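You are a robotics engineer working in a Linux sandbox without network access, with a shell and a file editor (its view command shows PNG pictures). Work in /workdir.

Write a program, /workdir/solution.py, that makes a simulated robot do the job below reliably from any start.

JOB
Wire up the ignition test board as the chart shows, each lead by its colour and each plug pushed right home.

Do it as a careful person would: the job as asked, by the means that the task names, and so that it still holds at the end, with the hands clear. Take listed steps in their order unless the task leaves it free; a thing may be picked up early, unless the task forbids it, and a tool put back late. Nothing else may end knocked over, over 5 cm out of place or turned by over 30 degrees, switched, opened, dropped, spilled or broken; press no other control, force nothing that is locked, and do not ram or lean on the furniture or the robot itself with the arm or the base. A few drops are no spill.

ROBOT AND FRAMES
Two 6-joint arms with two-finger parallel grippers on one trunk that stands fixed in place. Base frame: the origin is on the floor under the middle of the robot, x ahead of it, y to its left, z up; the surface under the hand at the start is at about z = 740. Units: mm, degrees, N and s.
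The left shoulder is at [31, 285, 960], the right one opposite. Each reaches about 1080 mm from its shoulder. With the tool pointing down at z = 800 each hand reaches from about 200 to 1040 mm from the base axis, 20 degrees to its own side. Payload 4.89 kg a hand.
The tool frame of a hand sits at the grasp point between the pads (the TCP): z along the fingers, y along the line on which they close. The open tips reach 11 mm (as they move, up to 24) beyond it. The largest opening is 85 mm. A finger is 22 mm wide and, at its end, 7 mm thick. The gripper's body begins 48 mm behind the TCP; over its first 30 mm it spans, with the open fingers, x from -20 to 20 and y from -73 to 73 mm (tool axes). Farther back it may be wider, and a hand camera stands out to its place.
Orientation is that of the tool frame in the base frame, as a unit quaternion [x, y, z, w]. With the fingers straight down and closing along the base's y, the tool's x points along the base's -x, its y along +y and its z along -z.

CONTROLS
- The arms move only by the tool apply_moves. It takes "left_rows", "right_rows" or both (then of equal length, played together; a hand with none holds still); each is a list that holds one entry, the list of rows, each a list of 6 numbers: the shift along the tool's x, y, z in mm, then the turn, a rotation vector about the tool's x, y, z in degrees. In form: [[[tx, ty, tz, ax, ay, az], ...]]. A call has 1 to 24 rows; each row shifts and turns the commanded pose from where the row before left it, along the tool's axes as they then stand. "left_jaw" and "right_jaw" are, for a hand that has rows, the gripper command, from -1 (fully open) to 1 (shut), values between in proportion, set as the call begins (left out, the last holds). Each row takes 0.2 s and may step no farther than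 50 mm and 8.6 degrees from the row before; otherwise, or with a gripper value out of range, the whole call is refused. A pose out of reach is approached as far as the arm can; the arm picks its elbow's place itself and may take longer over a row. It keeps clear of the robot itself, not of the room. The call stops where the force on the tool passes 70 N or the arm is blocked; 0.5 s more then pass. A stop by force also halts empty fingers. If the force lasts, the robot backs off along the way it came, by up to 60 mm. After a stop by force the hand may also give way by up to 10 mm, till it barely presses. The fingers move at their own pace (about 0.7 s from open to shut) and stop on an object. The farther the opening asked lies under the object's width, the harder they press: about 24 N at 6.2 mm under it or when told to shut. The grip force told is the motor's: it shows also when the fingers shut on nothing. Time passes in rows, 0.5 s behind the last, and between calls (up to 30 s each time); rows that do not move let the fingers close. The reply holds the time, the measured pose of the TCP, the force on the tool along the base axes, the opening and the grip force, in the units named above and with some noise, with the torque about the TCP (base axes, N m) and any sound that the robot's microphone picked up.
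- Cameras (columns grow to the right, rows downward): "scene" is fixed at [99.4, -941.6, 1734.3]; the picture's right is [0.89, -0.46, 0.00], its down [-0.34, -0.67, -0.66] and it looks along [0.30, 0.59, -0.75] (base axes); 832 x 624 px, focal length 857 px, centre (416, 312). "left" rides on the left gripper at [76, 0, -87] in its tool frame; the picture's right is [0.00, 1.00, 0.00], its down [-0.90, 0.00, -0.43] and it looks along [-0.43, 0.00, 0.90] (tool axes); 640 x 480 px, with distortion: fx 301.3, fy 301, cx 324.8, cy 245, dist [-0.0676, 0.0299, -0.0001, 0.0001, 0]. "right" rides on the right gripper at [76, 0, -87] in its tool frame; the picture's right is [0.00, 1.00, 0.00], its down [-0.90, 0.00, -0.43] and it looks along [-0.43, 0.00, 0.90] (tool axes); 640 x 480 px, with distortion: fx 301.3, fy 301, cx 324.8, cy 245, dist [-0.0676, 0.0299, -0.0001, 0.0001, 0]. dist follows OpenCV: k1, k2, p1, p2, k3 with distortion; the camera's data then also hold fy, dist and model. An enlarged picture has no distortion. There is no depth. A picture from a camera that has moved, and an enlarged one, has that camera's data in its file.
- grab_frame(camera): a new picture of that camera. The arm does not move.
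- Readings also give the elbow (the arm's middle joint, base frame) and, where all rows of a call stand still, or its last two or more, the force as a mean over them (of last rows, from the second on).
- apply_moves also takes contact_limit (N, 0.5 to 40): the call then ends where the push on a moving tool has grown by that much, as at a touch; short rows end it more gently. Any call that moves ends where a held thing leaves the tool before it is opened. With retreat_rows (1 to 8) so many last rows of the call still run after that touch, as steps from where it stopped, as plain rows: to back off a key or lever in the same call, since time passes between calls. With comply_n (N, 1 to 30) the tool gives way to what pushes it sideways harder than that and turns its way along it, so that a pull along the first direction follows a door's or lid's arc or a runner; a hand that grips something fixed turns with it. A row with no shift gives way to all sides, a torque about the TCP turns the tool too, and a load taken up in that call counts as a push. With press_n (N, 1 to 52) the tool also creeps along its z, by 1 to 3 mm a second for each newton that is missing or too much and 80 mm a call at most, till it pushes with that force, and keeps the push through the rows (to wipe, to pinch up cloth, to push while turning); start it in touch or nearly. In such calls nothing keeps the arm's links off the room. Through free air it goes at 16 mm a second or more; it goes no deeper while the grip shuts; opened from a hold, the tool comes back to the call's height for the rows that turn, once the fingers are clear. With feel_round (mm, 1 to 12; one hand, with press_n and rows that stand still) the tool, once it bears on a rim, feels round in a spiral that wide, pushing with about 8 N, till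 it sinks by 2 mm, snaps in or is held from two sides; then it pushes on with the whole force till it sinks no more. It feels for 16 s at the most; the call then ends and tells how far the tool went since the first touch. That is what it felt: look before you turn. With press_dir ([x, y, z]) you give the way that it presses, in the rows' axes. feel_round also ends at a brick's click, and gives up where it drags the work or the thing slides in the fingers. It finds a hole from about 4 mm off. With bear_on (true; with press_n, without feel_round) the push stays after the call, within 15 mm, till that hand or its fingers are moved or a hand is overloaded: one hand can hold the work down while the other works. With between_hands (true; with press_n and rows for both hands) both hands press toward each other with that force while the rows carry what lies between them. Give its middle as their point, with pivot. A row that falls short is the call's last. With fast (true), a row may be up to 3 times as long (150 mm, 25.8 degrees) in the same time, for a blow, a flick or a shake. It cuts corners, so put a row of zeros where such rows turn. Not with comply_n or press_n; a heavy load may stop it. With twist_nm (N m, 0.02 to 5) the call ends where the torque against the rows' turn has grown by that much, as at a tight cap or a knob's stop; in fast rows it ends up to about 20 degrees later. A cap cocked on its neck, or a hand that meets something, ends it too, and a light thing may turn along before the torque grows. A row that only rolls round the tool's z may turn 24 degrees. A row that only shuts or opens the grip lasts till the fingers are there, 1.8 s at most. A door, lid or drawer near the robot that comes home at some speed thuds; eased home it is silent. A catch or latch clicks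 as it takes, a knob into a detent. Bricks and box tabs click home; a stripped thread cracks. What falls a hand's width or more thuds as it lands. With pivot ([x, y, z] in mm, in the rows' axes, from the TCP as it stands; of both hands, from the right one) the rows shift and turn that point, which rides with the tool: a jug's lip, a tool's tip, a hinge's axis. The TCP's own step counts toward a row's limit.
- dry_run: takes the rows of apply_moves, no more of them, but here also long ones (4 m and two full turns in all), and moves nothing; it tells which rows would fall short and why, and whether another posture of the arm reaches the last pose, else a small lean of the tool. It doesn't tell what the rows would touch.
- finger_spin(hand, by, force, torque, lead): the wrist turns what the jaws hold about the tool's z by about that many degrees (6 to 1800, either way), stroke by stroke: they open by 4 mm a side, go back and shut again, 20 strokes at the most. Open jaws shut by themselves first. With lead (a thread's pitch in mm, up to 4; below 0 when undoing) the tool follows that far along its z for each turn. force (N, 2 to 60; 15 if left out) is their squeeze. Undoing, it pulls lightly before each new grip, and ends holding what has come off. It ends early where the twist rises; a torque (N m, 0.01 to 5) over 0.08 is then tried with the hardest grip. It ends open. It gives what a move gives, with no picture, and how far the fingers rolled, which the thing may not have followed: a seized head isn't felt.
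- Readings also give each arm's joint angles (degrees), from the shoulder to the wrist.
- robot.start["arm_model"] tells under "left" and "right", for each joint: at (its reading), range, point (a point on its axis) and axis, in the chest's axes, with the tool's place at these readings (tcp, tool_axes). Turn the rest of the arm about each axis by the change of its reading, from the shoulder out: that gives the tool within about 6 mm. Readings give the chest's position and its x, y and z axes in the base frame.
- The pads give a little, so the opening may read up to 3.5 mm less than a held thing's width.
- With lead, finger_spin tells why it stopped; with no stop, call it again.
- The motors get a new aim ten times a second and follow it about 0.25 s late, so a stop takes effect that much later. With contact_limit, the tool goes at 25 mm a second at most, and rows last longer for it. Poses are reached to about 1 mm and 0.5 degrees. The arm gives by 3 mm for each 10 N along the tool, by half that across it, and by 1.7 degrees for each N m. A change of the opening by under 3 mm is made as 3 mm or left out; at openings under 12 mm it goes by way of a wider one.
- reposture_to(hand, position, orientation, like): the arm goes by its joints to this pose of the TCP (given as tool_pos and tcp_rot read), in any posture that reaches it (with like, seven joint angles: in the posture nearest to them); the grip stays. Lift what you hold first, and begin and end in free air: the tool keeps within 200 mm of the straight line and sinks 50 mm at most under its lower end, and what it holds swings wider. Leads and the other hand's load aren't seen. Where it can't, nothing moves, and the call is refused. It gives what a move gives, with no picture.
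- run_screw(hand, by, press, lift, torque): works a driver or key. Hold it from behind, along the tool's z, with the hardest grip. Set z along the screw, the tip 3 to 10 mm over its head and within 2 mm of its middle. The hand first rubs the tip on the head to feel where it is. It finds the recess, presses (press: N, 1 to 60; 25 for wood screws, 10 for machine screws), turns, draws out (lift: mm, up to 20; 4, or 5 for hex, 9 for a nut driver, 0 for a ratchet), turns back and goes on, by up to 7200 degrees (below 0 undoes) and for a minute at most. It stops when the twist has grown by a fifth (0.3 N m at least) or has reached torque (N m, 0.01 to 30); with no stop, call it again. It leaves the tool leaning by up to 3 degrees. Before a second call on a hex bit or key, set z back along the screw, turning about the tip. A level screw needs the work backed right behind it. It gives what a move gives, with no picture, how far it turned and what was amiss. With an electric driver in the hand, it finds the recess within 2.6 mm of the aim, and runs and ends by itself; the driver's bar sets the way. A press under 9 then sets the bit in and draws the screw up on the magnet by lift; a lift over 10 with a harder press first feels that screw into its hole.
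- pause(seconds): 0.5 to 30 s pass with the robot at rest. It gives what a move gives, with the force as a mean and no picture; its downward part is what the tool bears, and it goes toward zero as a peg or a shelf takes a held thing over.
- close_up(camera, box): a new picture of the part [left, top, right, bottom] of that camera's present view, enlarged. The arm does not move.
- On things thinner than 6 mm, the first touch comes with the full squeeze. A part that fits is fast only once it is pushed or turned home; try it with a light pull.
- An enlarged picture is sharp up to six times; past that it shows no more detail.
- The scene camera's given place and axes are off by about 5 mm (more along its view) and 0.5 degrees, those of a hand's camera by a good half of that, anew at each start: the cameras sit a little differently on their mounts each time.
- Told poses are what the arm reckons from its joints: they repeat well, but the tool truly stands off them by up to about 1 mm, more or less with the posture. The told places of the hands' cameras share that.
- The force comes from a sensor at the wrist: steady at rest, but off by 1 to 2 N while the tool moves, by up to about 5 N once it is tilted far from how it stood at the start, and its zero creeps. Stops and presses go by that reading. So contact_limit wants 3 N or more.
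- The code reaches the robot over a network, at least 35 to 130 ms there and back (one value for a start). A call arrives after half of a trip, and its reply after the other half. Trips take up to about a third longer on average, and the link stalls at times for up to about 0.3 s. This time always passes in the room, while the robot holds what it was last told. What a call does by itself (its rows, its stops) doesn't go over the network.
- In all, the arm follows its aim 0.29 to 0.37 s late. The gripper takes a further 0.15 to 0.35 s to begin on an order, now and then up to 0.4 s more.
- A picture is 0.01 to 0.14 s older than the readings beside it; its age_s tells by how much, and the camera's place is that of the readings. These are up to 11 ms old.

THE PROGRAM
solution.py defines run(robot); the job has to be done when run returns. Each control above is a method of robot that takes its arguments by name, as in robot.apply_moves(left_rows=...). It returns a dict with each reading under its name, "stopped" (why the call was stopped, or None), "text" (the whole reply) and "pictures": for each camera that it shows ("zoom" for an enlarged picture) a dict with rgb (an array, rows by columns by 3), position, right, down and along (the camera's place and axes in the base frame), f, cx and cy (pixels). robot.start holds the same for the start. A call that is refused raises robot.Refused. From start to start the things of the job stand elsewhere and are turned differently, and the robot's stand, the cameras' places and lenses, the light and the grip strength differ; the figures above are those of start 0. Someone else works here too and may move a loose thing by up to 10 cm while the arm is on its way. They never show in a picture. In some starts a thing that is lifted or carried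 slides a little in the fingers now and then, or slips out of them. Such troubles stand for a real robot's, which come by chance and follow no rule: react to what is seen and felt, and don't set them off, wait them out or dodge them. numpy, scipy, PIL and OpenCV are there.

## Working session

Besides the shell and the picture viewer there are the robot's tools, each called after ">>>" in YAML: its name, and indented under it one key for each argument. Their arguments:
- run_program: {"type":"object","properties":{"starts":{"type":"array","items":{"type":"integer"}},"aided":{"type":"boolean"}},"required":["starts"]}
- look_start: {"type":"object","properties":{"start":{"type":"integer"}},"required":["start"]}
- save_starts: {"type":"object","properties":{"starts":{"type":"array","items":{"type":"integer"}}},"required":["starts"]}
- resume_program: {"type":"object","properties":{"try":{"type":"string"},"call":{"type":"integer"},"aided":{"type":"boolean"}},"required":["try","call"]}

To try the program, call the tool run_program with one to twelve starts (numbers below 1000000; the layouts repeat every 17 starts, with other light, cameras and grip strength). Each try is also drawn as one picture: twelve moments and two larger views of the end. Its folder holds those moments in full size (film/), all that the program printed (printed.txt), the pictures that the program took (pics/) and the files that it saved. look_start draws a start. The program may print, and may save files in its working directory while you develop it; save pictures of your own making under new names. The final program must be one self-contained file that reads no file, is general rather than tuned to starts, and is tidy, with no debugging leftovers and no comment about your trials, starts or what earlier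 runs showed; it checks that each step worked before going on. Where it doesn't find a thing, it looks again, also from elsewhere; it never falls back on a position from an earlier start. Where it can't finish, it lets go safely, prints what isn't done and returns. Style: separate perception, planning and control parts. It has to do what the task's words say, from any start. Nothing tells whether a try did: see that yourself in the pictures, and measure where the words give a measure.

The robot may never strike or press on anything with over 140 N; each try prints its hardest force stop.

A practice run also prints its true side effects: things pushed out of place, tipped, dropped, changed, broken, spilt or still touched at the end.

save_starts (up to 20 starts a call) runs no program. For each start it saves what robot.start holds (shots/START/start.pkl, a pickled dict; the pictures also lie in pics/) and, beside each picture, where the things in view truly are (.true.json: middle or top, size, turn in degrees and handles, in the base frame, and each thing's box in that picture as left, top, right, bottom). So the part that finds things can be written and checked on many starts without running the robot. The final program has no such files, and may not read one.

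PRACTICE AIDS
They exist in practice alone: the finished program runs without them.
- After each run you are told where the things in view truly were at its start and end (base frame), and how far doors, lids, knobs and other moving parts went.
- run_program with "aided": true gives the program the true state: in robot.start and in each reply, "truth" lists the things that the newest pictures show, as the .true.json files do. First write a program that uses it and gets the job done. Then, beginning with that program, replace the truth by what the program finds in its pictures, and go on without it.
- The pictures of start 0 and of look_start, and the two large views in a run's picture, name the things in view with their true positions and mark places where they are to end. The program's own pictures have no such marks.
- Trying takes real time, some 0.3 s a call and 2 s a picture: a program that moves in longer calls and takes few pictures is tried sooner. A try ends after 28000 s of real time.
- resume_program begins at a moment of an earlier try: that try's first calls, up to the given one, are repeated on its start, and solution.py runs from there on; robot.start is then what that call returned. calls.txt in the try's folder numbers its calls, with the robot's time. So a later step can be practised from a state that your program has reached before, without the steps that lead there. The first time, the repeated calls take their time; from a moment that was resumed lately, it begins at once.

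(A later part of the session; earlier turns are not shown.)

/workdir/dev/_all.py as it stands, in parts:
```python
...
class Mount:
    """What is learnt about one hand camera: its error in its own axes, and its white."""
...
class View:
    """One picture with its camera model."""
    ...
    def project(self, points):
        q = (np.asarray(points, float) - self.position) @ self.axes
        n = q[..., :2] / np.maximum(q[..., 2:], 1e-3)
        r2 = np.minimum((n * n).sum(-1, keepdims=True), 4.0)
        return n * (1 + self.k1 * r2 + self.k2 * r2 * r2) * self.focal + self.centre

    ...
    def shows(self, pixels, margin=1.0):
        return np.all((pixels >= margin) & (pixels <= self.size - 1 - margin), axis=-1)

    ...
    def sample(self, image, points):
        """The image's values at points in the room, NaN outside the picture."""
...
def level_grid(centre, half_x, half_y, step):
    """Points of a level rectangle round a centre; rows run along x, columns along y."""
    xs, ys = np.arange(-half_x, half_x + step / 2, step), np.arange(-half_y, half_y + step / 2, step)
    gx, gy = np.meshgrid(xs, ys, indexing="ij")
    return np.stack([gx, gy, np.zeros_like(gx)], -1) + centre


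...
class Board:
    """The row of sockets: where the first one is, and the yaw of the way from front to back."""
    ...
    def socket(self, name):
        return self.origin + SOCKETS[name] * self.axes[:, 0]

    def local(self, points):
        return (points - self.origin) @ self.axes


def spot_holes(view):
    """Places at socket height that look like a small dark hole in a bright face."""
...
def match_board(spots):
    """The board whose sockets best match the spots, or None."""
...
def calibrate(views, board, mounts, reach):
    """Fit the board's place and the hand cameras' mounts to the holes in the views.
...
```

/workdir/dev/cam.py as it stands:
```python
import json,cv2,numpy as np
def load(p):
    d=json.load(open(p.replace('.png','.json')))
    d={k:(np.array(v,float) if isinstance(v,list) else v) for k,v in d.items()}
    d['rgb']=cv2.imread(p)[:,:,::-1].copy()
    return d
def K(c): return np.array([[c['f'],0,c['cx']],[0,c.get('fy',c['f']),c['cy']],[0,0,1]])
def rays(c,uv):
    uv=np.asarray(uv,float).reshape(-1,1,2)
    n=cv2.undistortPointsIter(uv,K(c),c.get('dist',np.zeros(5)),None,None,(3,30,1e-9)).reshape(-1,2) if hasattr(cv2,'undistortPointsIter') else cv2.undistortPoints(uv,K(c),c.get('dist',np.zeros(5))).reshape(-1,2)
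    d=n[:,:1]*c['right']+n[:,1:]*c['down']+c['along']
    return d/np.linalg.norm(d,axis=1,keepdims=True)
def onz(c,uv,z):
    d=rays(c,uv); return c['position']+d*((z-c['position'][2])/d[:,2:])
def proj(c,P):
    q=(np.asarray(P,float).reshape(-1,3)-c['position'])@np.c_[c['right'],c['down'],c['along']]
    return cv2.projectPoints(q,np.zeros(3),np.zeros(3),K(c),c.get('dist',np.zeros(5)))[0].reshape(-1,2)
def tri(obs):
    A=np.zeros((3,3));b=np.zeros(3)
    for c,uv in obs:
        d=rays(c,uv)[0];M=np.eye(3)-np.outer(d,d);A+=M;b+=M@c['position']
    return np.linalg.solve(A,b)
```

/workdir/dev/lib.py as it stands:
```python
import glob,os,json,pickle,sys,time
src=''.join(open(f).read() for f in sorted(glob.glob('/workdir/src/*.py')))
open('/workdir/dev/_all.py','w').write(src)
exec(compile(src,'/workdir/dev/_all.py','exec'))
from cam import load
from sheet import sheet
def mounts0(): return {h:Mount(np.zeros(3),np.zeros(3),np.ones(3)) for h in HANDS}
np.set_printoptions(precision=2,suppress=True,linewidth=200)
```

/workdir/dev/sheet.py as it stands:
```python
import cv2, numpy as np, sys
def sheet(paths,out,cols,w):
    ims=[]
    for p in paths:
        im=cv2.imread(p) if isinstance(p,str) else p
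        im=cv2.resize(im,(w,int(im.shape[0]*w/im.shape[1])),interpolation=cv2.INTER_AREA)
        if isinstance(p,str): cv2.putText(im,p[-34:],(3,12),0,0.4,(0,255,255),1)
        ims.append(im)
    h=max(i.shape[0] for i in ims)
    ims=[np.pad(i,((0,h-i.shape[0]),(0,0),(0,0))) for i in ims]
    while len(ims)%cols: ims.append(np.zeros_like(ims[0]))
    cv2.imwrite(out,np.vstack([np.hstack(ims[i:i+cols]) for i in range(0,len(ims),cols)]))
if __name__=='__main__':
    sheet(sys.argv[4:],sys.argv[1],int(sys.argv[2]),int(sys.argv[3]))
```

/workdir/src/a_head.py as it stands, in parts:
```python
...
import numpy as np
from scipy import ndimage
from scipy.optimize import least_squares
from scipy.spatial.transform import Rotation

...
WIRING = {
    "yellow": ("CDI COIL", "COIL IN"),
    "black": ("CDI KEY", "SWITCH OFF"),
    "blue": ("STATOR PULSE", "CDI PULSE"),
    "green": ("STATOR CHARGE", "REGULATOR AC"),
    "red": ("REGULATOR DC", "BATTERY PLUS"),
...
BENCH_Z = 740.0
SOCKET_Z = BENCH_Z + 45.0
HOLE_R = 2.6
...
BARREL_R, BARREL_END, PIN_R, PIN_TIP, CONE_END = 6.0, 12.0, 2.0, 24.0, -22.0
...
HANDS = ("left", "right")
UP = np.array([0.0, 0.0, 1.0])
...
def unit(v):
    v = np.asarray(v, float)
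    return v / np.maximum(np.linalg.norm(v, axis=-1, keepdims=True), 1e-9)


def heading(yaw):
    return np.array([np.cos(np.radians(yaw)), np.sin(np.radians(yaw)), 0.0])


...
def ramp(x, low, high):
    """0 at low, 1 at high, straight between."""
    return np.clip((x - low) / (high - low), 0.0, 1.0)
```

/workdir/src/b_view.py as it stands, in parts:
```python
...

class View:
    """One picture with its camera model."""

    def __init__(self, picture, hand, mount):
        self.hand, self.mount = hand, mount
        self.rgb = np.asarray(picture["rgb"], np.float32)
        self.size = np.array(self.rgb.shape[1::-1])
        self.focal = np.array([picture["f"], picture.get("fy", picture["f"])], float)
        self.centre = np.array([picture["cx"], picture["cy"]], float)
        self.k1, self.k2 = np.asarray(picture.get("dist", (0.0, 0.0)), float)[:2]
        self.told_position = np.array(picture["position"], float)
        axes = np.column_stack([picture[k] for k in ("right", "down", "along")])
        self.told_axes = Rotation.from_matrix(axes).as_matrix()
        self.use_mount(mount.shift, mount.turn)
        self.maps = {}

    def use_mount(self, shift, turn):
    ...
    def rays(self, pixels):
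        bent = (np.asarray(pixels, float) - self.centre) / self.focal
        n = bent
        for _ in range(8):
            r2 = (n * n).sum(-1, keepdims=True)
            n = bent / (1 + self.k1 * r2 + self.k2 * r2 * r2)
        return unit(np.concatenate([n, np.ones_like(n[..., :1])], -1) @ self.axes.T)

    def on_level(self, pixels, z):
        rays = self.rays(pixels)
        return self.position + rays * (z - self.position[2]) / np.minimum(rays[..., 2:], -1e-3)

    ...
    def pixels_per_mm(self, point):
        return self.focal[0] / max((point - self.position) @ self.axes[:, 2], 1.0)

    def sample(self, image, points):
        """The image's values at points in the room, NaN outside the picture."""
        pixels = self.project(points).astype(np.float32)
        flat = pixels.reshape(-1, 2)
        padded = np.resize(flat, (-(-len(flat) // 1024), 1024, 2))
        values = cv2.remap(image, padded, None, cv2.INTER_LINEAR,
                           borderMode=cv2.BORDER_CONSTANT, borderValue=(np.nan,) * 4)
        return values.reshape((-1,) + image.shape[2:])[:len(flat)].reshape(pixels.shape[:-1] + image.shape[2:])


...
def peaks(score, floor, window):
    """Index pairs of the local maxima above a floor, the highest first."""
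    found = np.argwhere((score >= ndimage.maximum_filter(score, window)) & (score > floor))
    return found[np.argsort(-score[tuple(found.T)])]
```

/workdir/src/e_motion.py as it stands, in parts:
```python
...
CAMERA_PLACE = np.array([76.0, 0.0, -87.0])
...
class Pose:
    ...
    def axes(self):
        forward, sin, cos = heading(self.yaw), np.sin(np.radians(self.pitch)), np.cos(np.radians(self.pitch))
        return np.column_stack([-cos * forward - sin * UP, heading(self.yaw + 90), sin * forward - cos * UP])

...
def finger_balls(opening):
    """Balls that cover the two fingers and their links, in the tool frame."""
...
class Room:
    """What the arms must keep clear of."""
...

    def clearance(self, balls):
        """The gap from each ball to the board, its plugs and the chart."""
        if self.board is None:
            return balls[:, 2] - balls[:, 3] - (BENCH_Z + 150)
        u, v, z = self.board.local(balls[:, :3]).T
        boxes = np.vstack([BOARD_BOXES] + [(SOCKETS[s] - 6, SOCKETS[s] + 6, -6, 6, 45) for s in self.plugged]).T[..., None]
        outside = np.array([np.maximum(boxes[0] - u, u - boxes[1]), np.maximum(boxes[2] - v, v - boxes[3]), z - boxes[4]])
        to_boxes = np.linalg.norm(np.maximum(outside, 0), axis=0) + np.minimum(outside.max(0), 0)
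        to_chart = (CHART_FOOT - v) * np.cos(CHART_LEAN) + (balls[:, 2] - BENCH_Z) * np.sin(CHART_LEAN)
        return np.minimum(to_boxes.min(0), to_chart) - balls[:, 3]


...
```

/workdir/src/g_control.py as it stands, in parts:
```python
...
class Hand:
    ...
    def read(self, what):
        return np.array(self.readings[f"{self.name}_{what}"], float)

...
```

```bash
cd /workdir; sed -i 's/SOCKET_Z = BENCH_Z + 45.0/SOCKET_Z = BENCH_Z + 44.0/' src/a_head.py; cd dev; cat > mkdata.py <<'E'
from lib import *
D={}
for d in sorted(glob.glob('../runs/006_start*')):
    i=int(d.split('start')[1]); M=mounts0(); V=[]
    for f in sorted(glob.glob(d+'/pics/*_left.png')+glob.glob(d+'/pics/*_right.png')):
        h='left' if 'left' in f else 'right'; V.append(View(load(f),h,M[h]))
    b=match_board(np.concatenate([spot_holes(v) for v in V[2:4]]))
    for r in (12,4): b,c=calibrate(V,b,M,r)
    th=json.load(open(f'../shots/{i}/pics/000_scene.true.json'))['things']
    for c in HANDS: th+=json.load(open(f'../shots/{i}/pics/000_{c}.true.json'))['things']
    P={}
    for t in th:
        if 'plug' in t['name']: P[(t['name'].split()[0],tuple(t['centre']))]=t
    plugs=[]
    for (col,c),t in P.items():
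        o=[np.array(k[1]) for k in P if k[0]==col and k[1]!=c][0]; ax=heading(t['yaw']+90); c=np.array(c)
        if ax@(c-o)<0: ax=-ax
        plugs.append((col,c-6*ax,ax))
    D[i]=dict(files=sorted(glob.glob(d+'/pics/*_left.png')+glob.glob(d+'/pics/*_right.png')),M={h:(M[h].shift,M[h].turn,M[h].white) for h in HANDS},b=(b.origin,b.yaw),plugs=plugs)
pickle.dump(D,open('survey.pkl','wb'))
E
python3 mkdata.py; cat >> lib.py <<'E'
def getdata(i):
    d=pickle.load(open('/workdir/dev/survey.pkl','rb'))[i]; M={h:Mount(*d['M'][h]) for h in HANDS}
    V=[View(load(f),'left' if 'left' in f else 'right',M['left' if 'left' in f else 'right']) for f in d['files']]
    return V,Board(*d['b']),d['plugs']
IDS=[1,2,3,5,6,8,9,11,13,14,15,16]
E
cat > t_col.py <<'E'
from lib import *
S={}
tops=[]
for i in IDS:
    V,b,plugs=getdata(i)
    for k,v in enumerate(V[4:]):
        im=cv2.GaussianBlur(v.rgb,(0,0),0.7)/v.mount.white
        L=np.log(im+8); lum=np.log(im.mean(2)+8)
        bg=cv2.resize(cv2.medianBlur(cv2.resize(im.mean(2),None,fx=.25,fy=.25,interpolation=cv2.INTER_AREA).astype(np.uint8),15).astype(np.float32),(640,480))
        F=np.dstack([L[...,0]-L[...,1],L[...,2]-L[...,1],lum-np.log(bg+8),im.mean(2)]).astype(np.float32)
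        for col,c,ax in plugs:
            p=v.project(c)
            if not v.shows(p,30) or p[1]>280: continue
            s=unit(np.cross(ax,c-v.position))
            S.setdefault(col,[]).append(v.sample(F,np.array([c+t*ax+w*s for t in(-6,0,6) for w in(-3,0,3)])))
            S.setdefault('pin',[]).append(v.sample(F,np.array([c+t*ax for t in(18,20)])))
            S.setdefault('bench',[]).append(v.sample(F,np.array([c+t*ax+w*s for t in(-6,0,6) for w in(-9,9,-15,15)])))
        if k in(3,7) and i in (2,5,6,8,13,14):
            g=level_grid(b.origin+b.axes@[130 if k==3 else 480,-130,-38],160,320,1); tops.append(np.nan_to_num(v.sample(v.rgb,g))[::-1,::-1,::-1].astype(np.uint8))
for k,x in S.items():
    x=np.concatenate(x); print(k,len(x)); print(np.nanpercentile(x,[2,10,50,90,98],axis=0).T)
sheet(tops,'s1.png',3,641)
E
python3 t_col.py
```

```text
yellow 693
[[  0.1    0.12   0.14   0.16   0.17]
 [ -1.56  -1.39  -1.08  -0.85  -0.75]
 [  0.14   0.29   0.48   0.61   0.7 ]
 [ 94.54 105.7  130.43 158.   174.69]]
pin 654
[[ -0.03   0.06   0.12   0.17   0.28]
 [ -0.74  -0.52  -0.4   -0.26  -0.02]
 [ -0.35  -0.12   0.16   0.42   0.62]
 [ 59.31  75.38 102.29 129.18 149.06]]
bench 3924
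[[  0.05   0.11   0.14   0.16   0.21]
 [ -0.41  -0.22  -0.17  -0.13  -0.01]
 [ -0.51  -0.27  -0.07   0.02   0.07]
 [ 43.49  55.99  76.72  98.02 110.09]]
black 504
[[-0.04 -0.01  0.01  0.05  0.09]
 [-0.06 -0.01  0.06  0.09  0.13]
 [-0.91 -0.79 -0.47 -0.12  0.05]
 [27.31 34.45 50.71 75.53 90.14]]
blue 531
[[ -0.48  -0.45  -0.38  -0.26   0.12]
 [ -0.11   0.52   0.6    0.65   0.67]
 [ -0.48  -0.2    0.15   0.32   0.39]
 [ 51.03  70.06  99.72 125.73 137.92]]
green 648
[[ -0.71  -0.68  -0.6   -0.47  -0.4 ]
 [ -0.59  -0.54  -0.45  -0.33  -0.27]
 [ -0.39  -0.27  -0.04   0.16   0.31]
 [ 52.54  60.59  79.38 104.47 115.1 ]]
red 567
[[  0.65   0.75   0.96   1.11   1.16]
 [ -0.17  -0.13  -0.04   0.02   0.05]
 [ -0.31  -0.18   0.04   0.25   0.36]
 [ 61.79  67.38  88.9  112.58 128.18]]
```

View /workdir/dev/s1.png

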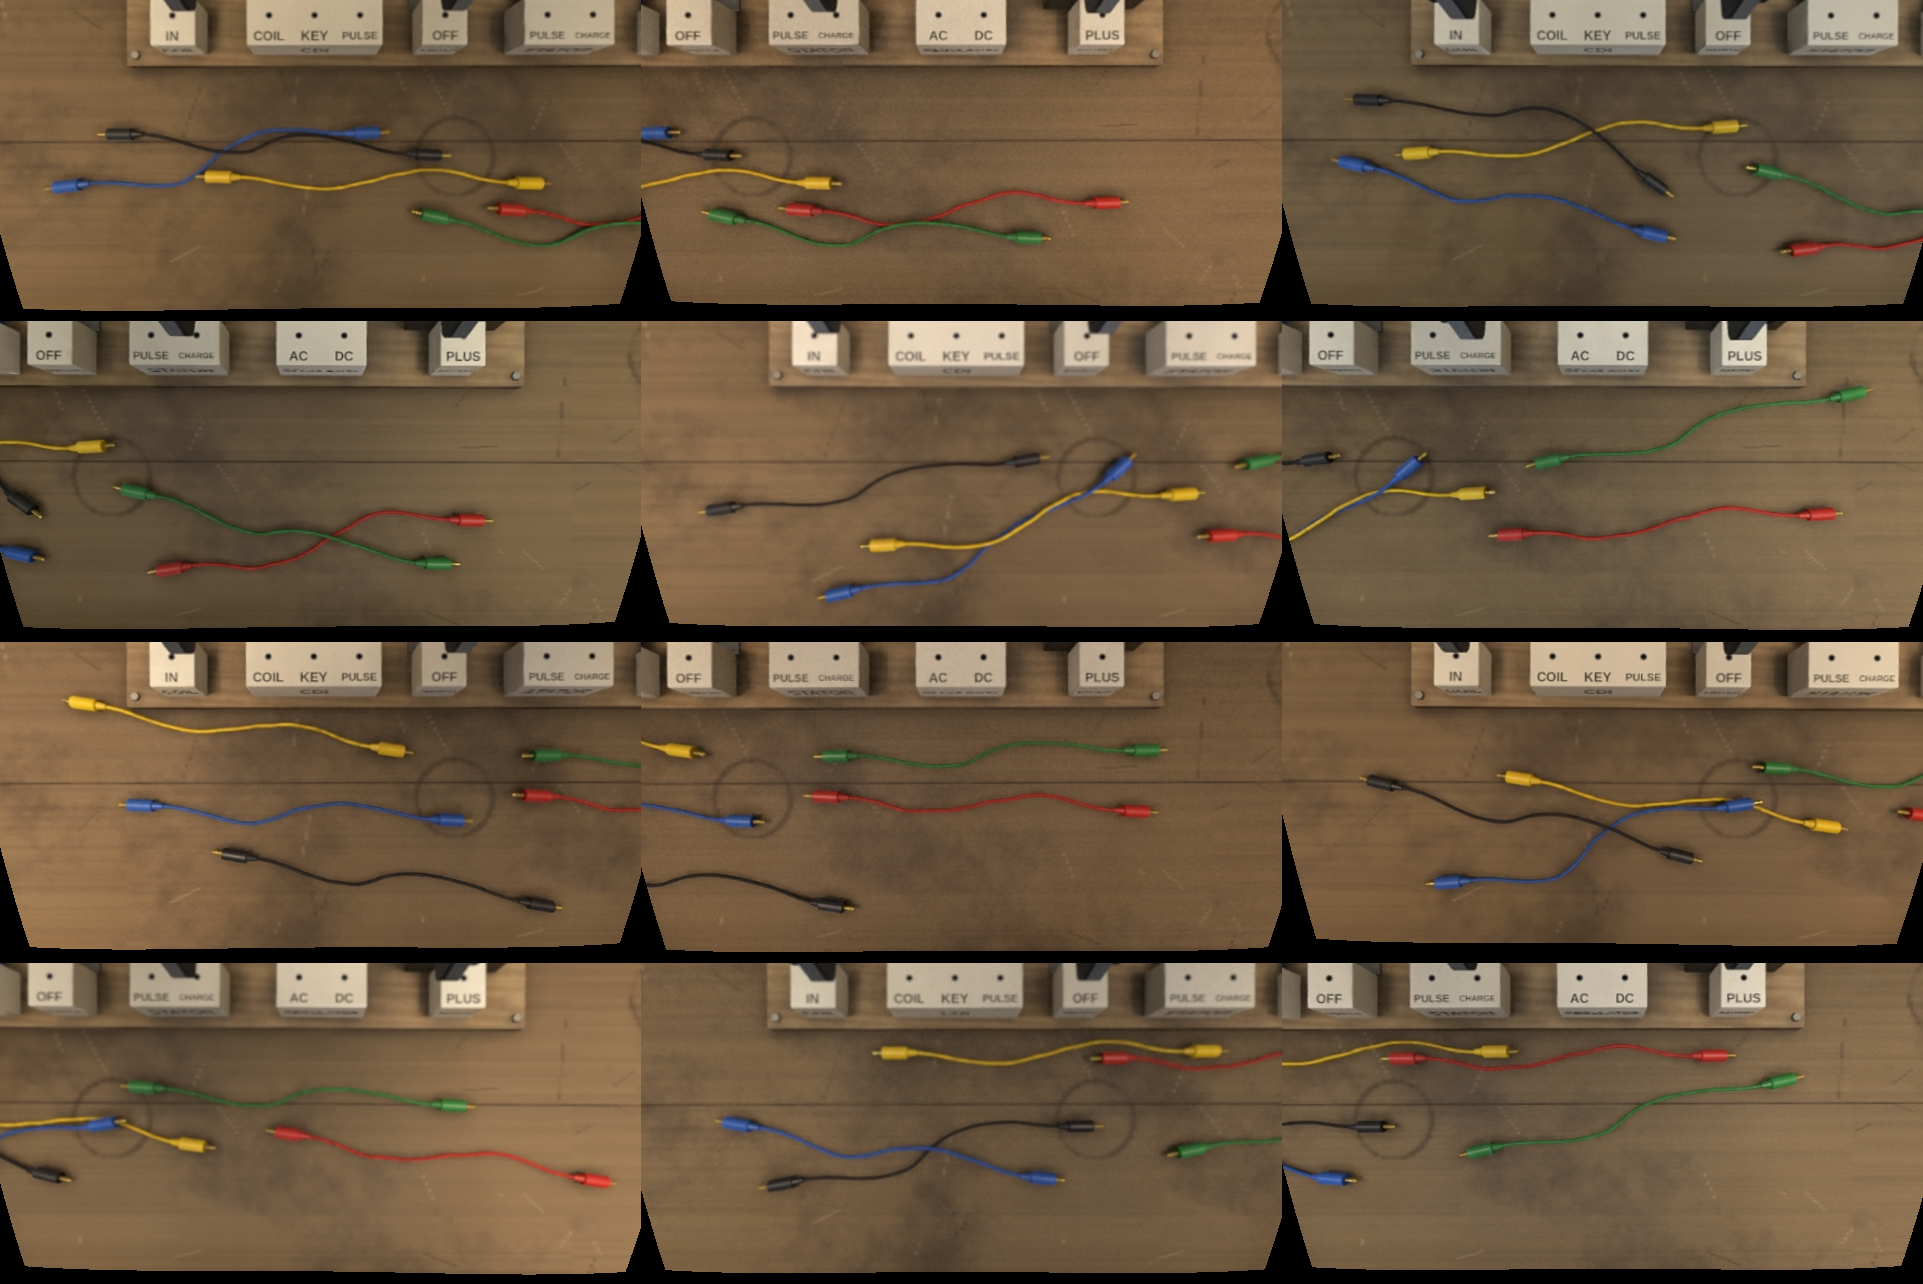

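```bash
cd /workdir; python3 - <<'E'
import re
s=open('src/a_head.py').read()
s=s.replace("from scipy import ndimage\n","from scipy import ndimage, sparse\n").replace("from scipy.spatial.transform","from scipy.sparse.csgraph import dijkstra\nfrom scipy.spatial.transform")
open('src/a_head.py','w').write(s)
s=open('src/b_view.py').read()
s=s.replace("""        self.maps = {}
""","""        self.hidden = np.zeros(self.rgb.shape[:2], np.uint8)
        self.maps = {}
""")
s=s.replace('''    def sample(self, image, points):''','''    def hide(self, balls):
        """Disregard what the picture shows where these balls (x, y, z, radius) are."""
        for ball in balls:
            if (ball[:3] - self.position) @ self.axes[:, 2] > 1.5 * ball[3]:
                middle = tuple(int(round(x)) for x in self.project(ball[:3]))
                cv2.circle(self.hidden, middle, int(ball[3] * self.pixels_per_mm(ball[:3])), 1, -1)
        self.maps = {}

    def likeness(self, colour, blur):
        """For each pixel, how much it looks like that lead, and how much like a brass pin (0 to 1)."""
        blur = round(max(blur, 0.5), 1)
        if not self.maps:
            self.maps["sharp"] = colour_classes(self.rgb / self.mount.white)
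        if (colour, blur) not in self.maps:
            sharp = self.maps["sharp"]
            pair = cv2.GaussianBlur(np.dstack([sharp[colour], sharp["brass"]]).astype(np.float32), (0, 0), blur)
            pair[self.hidden > 0] = np.nan
            self.maps[colour, blur] = pair
        return self.maps[colour, blur]

    def sample(self, image, points):''')
s=s.replace('''class View:''','''def colour_classes(rgb):
    """Soft masks of the leads' colours and of brass in a white-balanced picture."""
    rgb = cv2.GaussianBlur(rgb.astype(np.float32), (0, 0), 0.7)
    logs = np.log(rgb + 8)
    red, blue = logs[..., 0] - logs[..., 1], logs[..., 2] - logs[..., 1]
    grey = rgb.mean(2)
    light = np.log((grey + 8) / (np.percentile(grey[::4, ::4], 60) + 8))
    golden = ramp(red, -0.15, -0.02) * ramp(red, 0.45, 0.32)
    return {
        "yellow": ramp(-blue, 0.42, 0.8) * golden,
        "brass": ramp(-blue, 0.24, 0.5) * golden,
        "red": ramp(red, 0.33, 0.7) * ramp(blue, -0.42, -0.27),
        "green": ramp(-red, 0.0, 0.38) * ramp(-blue, -0.05, 0.12),
        "blue": ramp(blue - red, 0.1, 0.6) * ramp(blue, 0.1, 0.28),
        "black": (ramp(blue - red - 0.22 * np.maximum(light, -0.8), -0.19, 0.02) * ramp(light, 0.35, 0.05)
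                  * ramp(np.hypot(red, blue - 0.03), 0.36, 0.22)),
    }


class View:''')
open('src/b_view.py','w').write(s)
E
cat > src/d_leads.py <<'E'
# ======================================================================================
# Perception: plugs and wires
# ======================================================================================

@dataclass(frozen=True)
class Plug:
    """The middle of a plug's barrel and the way its pin points."""
    colour: str
    centre: np.ndarray
    axis: np.ndarray
    score: float = 1.0

    def point(self, along):
        return self.centre + along * self.axis


# A plug's outline.  Each row: place along the axis, place across it, the radius of the rim it lies on
# (0 on a side), the outward direction along and across, the class (0 lead, 1 brass) and a weight.
OUTLINE = np.array([(along, side * across, rim, out_along, side * out_across, kind, weight) for side in (-1, 1)
                    for along, across, rim, out_along, out_across, kind, weight in
                    [(t, BARREL_R, 0, 0, 1, 0, 1.0) for t in (-10, -6, -2, 2, 6, 10)]
                    + [(BARREL_END, w, BARREL_R, 1, 0, 0, 1.2) for w in (3.4, 4.6)]
                    + [(-BARREL_END, 5.0, BARREL_R, -1, 0, 0, 0.7), (-16, 3.4, 0, 0, 1, 0, 0.6), (-20, 2.6, 0, 0, 1, 0, 0.6)]
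                    + [(t, PIN_R, 0, 0, 1, 1, 1.2) for t in (15.5, 18, 20, 22)]
                    + [(PIN_TIP, 0.5, 0, 1, 0, 1, 0.8)]])
# Points on the axis.  Each row: place along it, the class, and the weight for or against that class.
SPINE = np.array([(-8, 0, 1), (0, 0, 1), (8, 0, 1), (-17, 0, 1), (-25, 0, 0.7), (18, 1, 1), (21.5, 1, 1),
                  (21, 0, -1), (28, 0, -1), (31, 0, -1)], float)


def plug_scores(views, colour, centres, axes, width):
    """How well each plug pose fits the views, about 0.5 at best; width is the edge's softness in mm."""
    total, weights = 0.0, 0.0
    along, across, rim, out_along, out_across, kind, weight = OUTLINE.T
    spine_weight = SPINE[:, 2] * (1 - 0.7 * ((colour == "yellow") & (SPINE[:, 0] == 21))) * 0.4 * width
    for view in views:
        likeness = view.likeness(colour, 0.6 * width * view.pixels_per_mm(centres[0]))
        sight = unit(centres - view.position)
        side = unit(np.cross(axes, sight))
        away, onward = np.cross(side, axes), np.cross(sight, side)
        bulge = -np.sign((sight * axes).sum(1))[:, None] * out_along * np.sqrt(np.maximum(rim ** 2 - across ** 2, 0))
        edge = (centres[:, None] + along[:, None] * axes[:, None] + across[:, None] * side[:, None]
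                + bulge[..., None] * away[:, None])
        outward = width * (out_along[:, None] * onward[:, None] + out_across[:, None] * side[:, None])
        contrast = view.sample(likeness, edge - outward) - view.sample(likeness, edge + outward)
        spine = view.sample(likeness, centres[:, None] + SPINE[:, :1] * axes[:, None])
        values = np.hstack([contrast[:, np.arange(len(kind)), kind.astype(int)],
                            spine[:, np.arange(len(SPINE)), SPINE[:, 1].astype(int)]])
        signed = np.r_[weight, spine_weight]
        total = total + np.nan_to_num(values) @ signed
        weights = weights + np.isfinite(values) @ np.abs(signed)
    return total / np.maximum(weights, 0.7 * weight.sum())


def refine_plug(views, plug, stages, prior, rng):
    """Search round a plug pose; each stage gives the edge width, and the spread in place and direction."""
    centre, axis = plug.centre, plug.axis
    for width, reach, swing in stages:
        mean, spread = np.r_[centre, axis], np.diag([reach ** 2] * 3 + [np.radians(swing) ** 2] * 3)
        for _ in range(6):
            trials = rng.multivariate_normal(mean, spread, 240)
            trials[0] = mean
            trials[:, 3:] = unit(trials[:, 3:])
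            merit = plug_scores(views, plug.colour, trials[:, :3], trials[:, 3:], width) - prior(trials[:, :3], trials[:, 3:])
            best = trials[np.argsort(-merit)[:24]]
            spread = (best - mean).T @ (best - mean) / len(best) + 1e-8 * np.eye(6)
            mean = best.mean(0)
        centre, axis = mean[:3], unit(mean[3:])
    return Plug(plug.colour, centre, axis, float(plug_scores(views, plug.colour, centre[None], axis[None], 1.2)[0]))


def lowest_point(centres, axes):
    rim = centres[..., 2] - BARREL_END * np.abs(axes[..., 2]) - BARREL_R * np.sqrt(1 - np.minimum(axes[..., 2] ** 2, 1))
    return np.minimum(rim, centres[..., 2] + (PIN_TIP - 1.5) * axes[..., 2] - 1.5)


def resting_prior(centres, axes):
    """A loose plug is never under the bench top, and mostly lies flat on it."""
    above = lowest_point(centres, axes) - BENCH_Z
    return 0.03 * np.maximum(-above, 0) + 0.05 * np.tanh(np.maximum(above, 0) / 8) + 0.04 * np.tanh(np.abs(axes[:, 2]) / 0.4)


def find_plugs(views, colour, room, near=None, reach=0.0):
    """The loose plugs of a colour in the views, the surest first; if asked, only those near a place."""
    rng = np.random.default_rng(0)
    directions = np.array([np.cos(tilt) * heading(yaw) - np.sin(tilt) * UP
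                           for tilt in np.radians([0, 25, 55]) for yaw in range(0, 360, 15)])
    heights = BENCH_Z + np.array([6, 12, 19, 27, 36, 45, 54, 66, 80] if len(views) > 1 else [6])
    seeds = []
    for view in views:
        scale = view.pixels_per_mm(view.on_level(view.size * [0.5, 0.35], BENCH_Z))
        blob = np.nan_to_num(view.likeness(colour, 3 * scale)[..., 0] - view.likeness(colour, 10 * scale)[..., 0])
        pixels = peaks(blob, 0.2, int(12 * scale) | 1)[:, ::-1]
        places = view.on_level(pixels, heights[0])
        wanted = np.linalg.norm(places - view.position, axis=1) < 600
        if near is not None:
            wanted &= np.linalg.norm(np.cross(view.rays(pixels), near - view.position), axis=1) < reach
        for pixel in pixels[wanted][:14]:
            centres = np.repeat([view.on_level(pixel, z) for z in heights], len(directions), 0)
            axes = np.tile(directions, (len(heights), 1))
            merit = plug_scores(views, colour, centres, axes, 2.4) - 0.5 * resting_prior(centres, axes)
            merit[~room.may_hold_loose_plug(centres)] = -1
            best = np.argmax(merit)
            seeds.append(Plug(colour, centres[best], axes[best], merit[best]))
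    plugs = []
    for seed in sorted(seeds, key=lambda p: -p.score)[:8]:
        if seed.score > 0.15 and all(np.linalg.norm(seed.centre - p.centre) > 14 for p in plugs):
            tries = [refine_plug(views, replace(seed, axis=seed.axis * [way, way, 1]), [(2.2, 3.0, 10), (1.2, 1.2, 5)],
                                 resting_prior, rng) for way in (1, -1)]
            plug = max(tries, key=lambda p: p.score)
            if (plug.score > PLUG_FOUND and room.may_hold_loose_plug(plug.centre[None])[0]
                    and all(np.linalg.norm(plug.centre - p.centre) > 14 for p in plugs)):
                plugs.append(plug)
    return sorted(plugs, key=lambda p: -p.score)


PLUG_FOUND = 0.2


def mean_likeness(views, colour, points):
    values = np.array([view.sample(view.likeness(colour, 0.5), points)[..., 0] for view in views])
    return np.nan_to_num(values).sum(0) / np.maximum(np.isfinite(values).sum(0), 1)


def trace_wire(views, first, second):
    """Points along the wire of a lead that lies on the bench, from the first plug to the second."""
    ends = np.array([first.point(CONE_END), second.point(CONE_END)])
    half = np.abs(ends[0] - ends[1])[:2] / 2 + 90
    grid = level_grid(np.r_[ends.mean(0)[:2], BENCH_Z + 2], *half, 1.5)
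    cost = 1 / (0.06 + mean_likeness(views, first.colour, grid)).ravel()
    number = np.arange(cost.size).reshape(grid.shape[:2])
    links = [(number[:-1], number[1:], 1.0), (number[:, :-1], number[:, 1:], 1.0),
             (number[:-1, :-1], number[1:, 1:], 1.41), (number[1:, :-1], number[:-1, 1:], 1.41)]
    tails, heads = (np.concatenate([link[i].ravel() for link in links]) for i in (0, 1))
    lengths = np.concatenate([np.full(link[0].size, link[2]) for link in links])
    graph = sparse.coo_matrix((lengths * (cost[tails] + cost[heads]), (tails, heads)), (cost.size,) * 2)
    points = grid.reshape(-1, 3)
    start, goal = (int(np.argmin(np.linalg.norm(points - end, axis=1))) for end in ends)
    before = dijkstra(graph, directed=False, indices=goal, return_predecessors=True)[1]
    path = [start]
    while path[-1] != goal:
        path.append(before[path[-1]])
    return ndimage.gaussian_filter1d(points[path], 2, axis=0, mode="nearest")


E
python3 - <<'E'
s=open('/workdir/src/e_motion.py').read()
s=s.replace('''    def clearance(self, balls):''','''    def may_hold_loose_plug(self, points):
        """Whether each point is on or before the board, outside its parts and no plugged socket."""
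        u, v, _ = self.board.local(points).T
        free = self.clearance(np.column_stack([points, np.zeros(len(points))])) > 1
        return free & (u > -330) & (u < 930) & (v > -420) & (points[:, 2] < BENCH_Z + 110)

    def clearance(self, balls):''')
open('/workdir/src/e_motion.py','w').write(s)
E
cd dev; cat > t_plug.py <<'E'
from lib import *
tops=[]
for i in IDS:
    V,b,plugs=getdata(i); room=Room(); room.board=b; t=time.time(); line=''
    for v in V:
        ax=v.told_axes@np.array([[0,1,0],[-.903,0,-.43],[-.43,0,.903]]); p=v.told_position-ax@CAMERA_PLACE
        B=finger_balls(85); v.hide(np.c_[B[:,:3]@ax.T+p,B[:,3]+3])
    g=level_grid(b.origin+b.axes@[300,-140,-42],140,500,1)
    im=np.nan_to_num(np.where(g[...,1:2]>b.origin[1]-300,V[7].sample(V[7].rgb,g),V[11].sample(V[11].rgb,g))).astype(np.uint8)[...,::-1].copy()
    for col in WIRING:
        vs=V[5:8]+V[9:12]
        F=find_plugs(vs,col,room)
        for p in F:
            e=min([(np.linalg.norm(p.centre-c),c,a) for k,c,a in plugs if k==col],key=lambda t:t[0])
            d=p.centre-e[1]
            line+=f' {col[:3]} {p.score:.2f}'+(f'({d@e[2]:.1f},{d[2]:.1f},{np.degrees(np.arccos(min(1,p.axis@e[2]))):.0f})' if e[0]<8 else f' FALSE{p.centre.round()}')
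        if len(F)>=2:
            w=trace_wire(vs,F[0],F[1]); cv2.polylines(im,[(w-g[0,0])[:,1::-1].round().astype(np.int32)+[0,4]],False,(255,255,255),1)
    print(i,round(time.time()-t,1),line); tops.append(im[::-1,::-1])
sheet(tops,'s1.png',2,900)
E
python3 t_plug.py
```

```text
1 16.6  yel 0.55 FALSE[396. 383. 753.] yel 0.48(0.0,0.4,2) bla 0.51 FALSE[380. 436. 756.] bla 0.46(-0.8,0.1,1) bla 0.34 FALSE[360. 148. 775.] bla 0.32 FALSE[374. 217. 746.] blu 0.53(-1.2,0.0,0) blu 0.48(1.0,0.8,3) blu 0.36 FALSE[372. 303. 762.] gre 0.52(-0.2,0.0,2) gre 0.37 FALSE[ 405. -320.  761.] red 0.51(1.1,0.0,2) red 0.48(0.4,0.2,0) red 0.33 FALSE[566. 299. 758.]
2 14.8  yel 0.46(1.2,0.5,5) yel 0.45(1.3,0.0,1) bla 0.49(-1.2,0.8,4) bla 0.38(-3.0,1.7,9) bla 0.32 FALSE[ 194. -438.  746.] blu 0.54(-1.1,1.0,1) blu 0.52(0.9,0.3,1) gre 0.65(1.0,0.6,1) gre 0.57(0.5,-0.0,1) red 0.63(-2.0,3.4,0) red 0.51(-0.2,0.0,1) red 0.38 FALSE[592. -19. 805.]
3 15.1  yel 0.42(1.3,0.7,3) yel 0.33(0.4,0.2,1) yel 0.27 FALSE[418. 137. 746.] bla 0.52(-1.5,1.6,7) bla 0.47(0.7,0.2,2) blu 0.57(-0.9,2.8,8) blu 0.51(-0.6,0.0,1) gre 0.56 FALSE[ 433. -397.  758.] gre 0.52(-2.4,0.8,2) gre 0.51(-0.7,0.0,1) red 0.66 FALSE[ 235. -296.  753.] red 0.51(-0.9,0.0,0) red 0.36 FALSE[612. -94. 811.]
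5 13.6  yel 0.48(0.0,0.6,3) yel 0.45(1.2,0.2,2) bla 0.56(-1.1,0.0,2) bla 0.50(-1.3,0.8,2) bla 0.36 FALSE[335. 127. 787.] blu 0.59(-0.7,0.3,1) blu 0.57 FALSE[349. 414. 752.] gre 0.65(-0.0,0.1,0) gre 0.56(0.1,0.1,1) red 0.64(-0.4,0.3,1) red 0.55(0.6,0.0,1) red 0.35 FALSE[564. 297. 757.]
6 12.5  yel 0.56(-0.1,0.0,1) yel 0.50(1.1,0.7,3) bla 0.55(1.5,0.1,1) bla 0.46(-0.9,0.0,0) blu 0.61(0.1,0.0,0) blu 0.57(4.4,1.2,65) gre 0.56(1.2,0.1,0) gre 0.55(0.4,1.4,2) red 0.60(0.3,0.1,0) red 0.56(-0.6,1.3,2)
8 14.3  yel 0.54 FALSE[446. 395. 757.] yel 0.51(-0.1,0.7,4) yel 0.51(1.0,0.4,1) bla 0.54(0.7,0.1,1) bla 0.45(-1.7,0.1,2) bla 0.35 FALSE[197. 429. 752.] blu 0.57(1.0,0.3,1) blu 0.57(-1.1,0.1,2) gre 0.51(-1.4,0.4,2) gre 0.51(0.7,0.6,3) red 0.60(-1.2,0.2,1) red 0.53(0.6,0.1,1) red 0.37 FALSE[603. -21. 794.]
9 14.2  yel 0.48(0.0,0.6,3) yel 0.45(2.0,0.5,1) bla 0.55(-0.5,0.1,0) bla 0.54(-0.6,3.8,7) bla 0.33 FALSE[ 169. -524.  747.] blu 0.62(-0.7,0.3,2) blu 0.61(0.8,2.2,1) gre 0.55(-0.0,1.7,4) gre 0.40(1.5,0.1,1) red 0.51(1.1,0.0,0) red 0.39(-0.3,1.6,7) red 0.35 FALSE[ 664. -207.  817.]
11 13.8  yel 0.50(1.4,0.4,2) yel 0.47(-1.1,0.6,2) bla 0.56(0.1,0.2,1) bla 0.52(-0.8,0.1,1) blu 0.60(-0.9,0.0,1) blu 0.59(0.9,1.5,3) gre 0.62(-0.1,0.1,1) gre 0.53(-0.4,0.1,0) red 0.61(0.4,0.2,1) red 0.57(0.4,0.1,0) red 0.36 FALSE[608.  90. 814.]
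13 14.9  yel 0.53(1.9,1.3,3) yel 0.49(1.2,0.0,0) bla 0.50(0.9,0.2,1) bla 0.49(-1.3,0.0,1) bla 0.24 FALSE[523. 273. 793.] blu 0.61(1.1,1.0,4) blu 0.46(0.5,-2.4,15) gre 0.50(0.3,0.1,1) gre 0.49(-0.6,0.0,2) red 0.64(-1.6,1.9,5) red 0.54(0.6,1.0,5)
14 15.0  yel 0.49(1.2,0.0,0) yel 0.45(2.2,0.3,2) bla 0.51(0.1,0.6,2) bla 0.38(-1.5,0.0,0) blu 0.59(-0.2,0.0,0) blu 0.54(-2.7,4.2,0) gre 0.56(-0.5,0.0,1) gre 0.55(-1.7,3.3,2) red 0.60(1.0,0.2,1) red 0.52(-0.4,0.2,1)
15 14.8  yel 0.47(0.5,0.1,2) yel 0.43(-0.1,0.7,2) bla 0.51(-0.5,0.0,1) bla 0.43(-0.4,0.1,1) blu 0.58(0.6,0.0,1) blu 0.56(0.1,0.4,2) gre 0.65(0.9,0.1,1) gre 0.55(0.2,0.0,1) red 0.61(-0.4,0.6,2) red 0.59(-0.7,0.8,1)
16 16.0  yel 0.43(-1.5,0.2,2) yel 0.41(1.7,0.1,1) yel 0.33 FALSE[471.  83. 746.] yel 0.29 FALSE[457. 123. 746.] bla 0.46(2.9,0.4,3) bla 0.44 FALSE[414.  89. 764.] bla 0.43(-0.7,0.0,0) bla 0.35 FALSE[ 169. -176.  746.] blu 0.55(0.7,3.9,2) blu 0.47(0.6,-0.0,0) gre 0.48(1.3,0.0,1) gre 0.44(0.2,0.9,2) red 0.55(0.7,0.0,0) red 0.55(-0.4,0.1,2)
```

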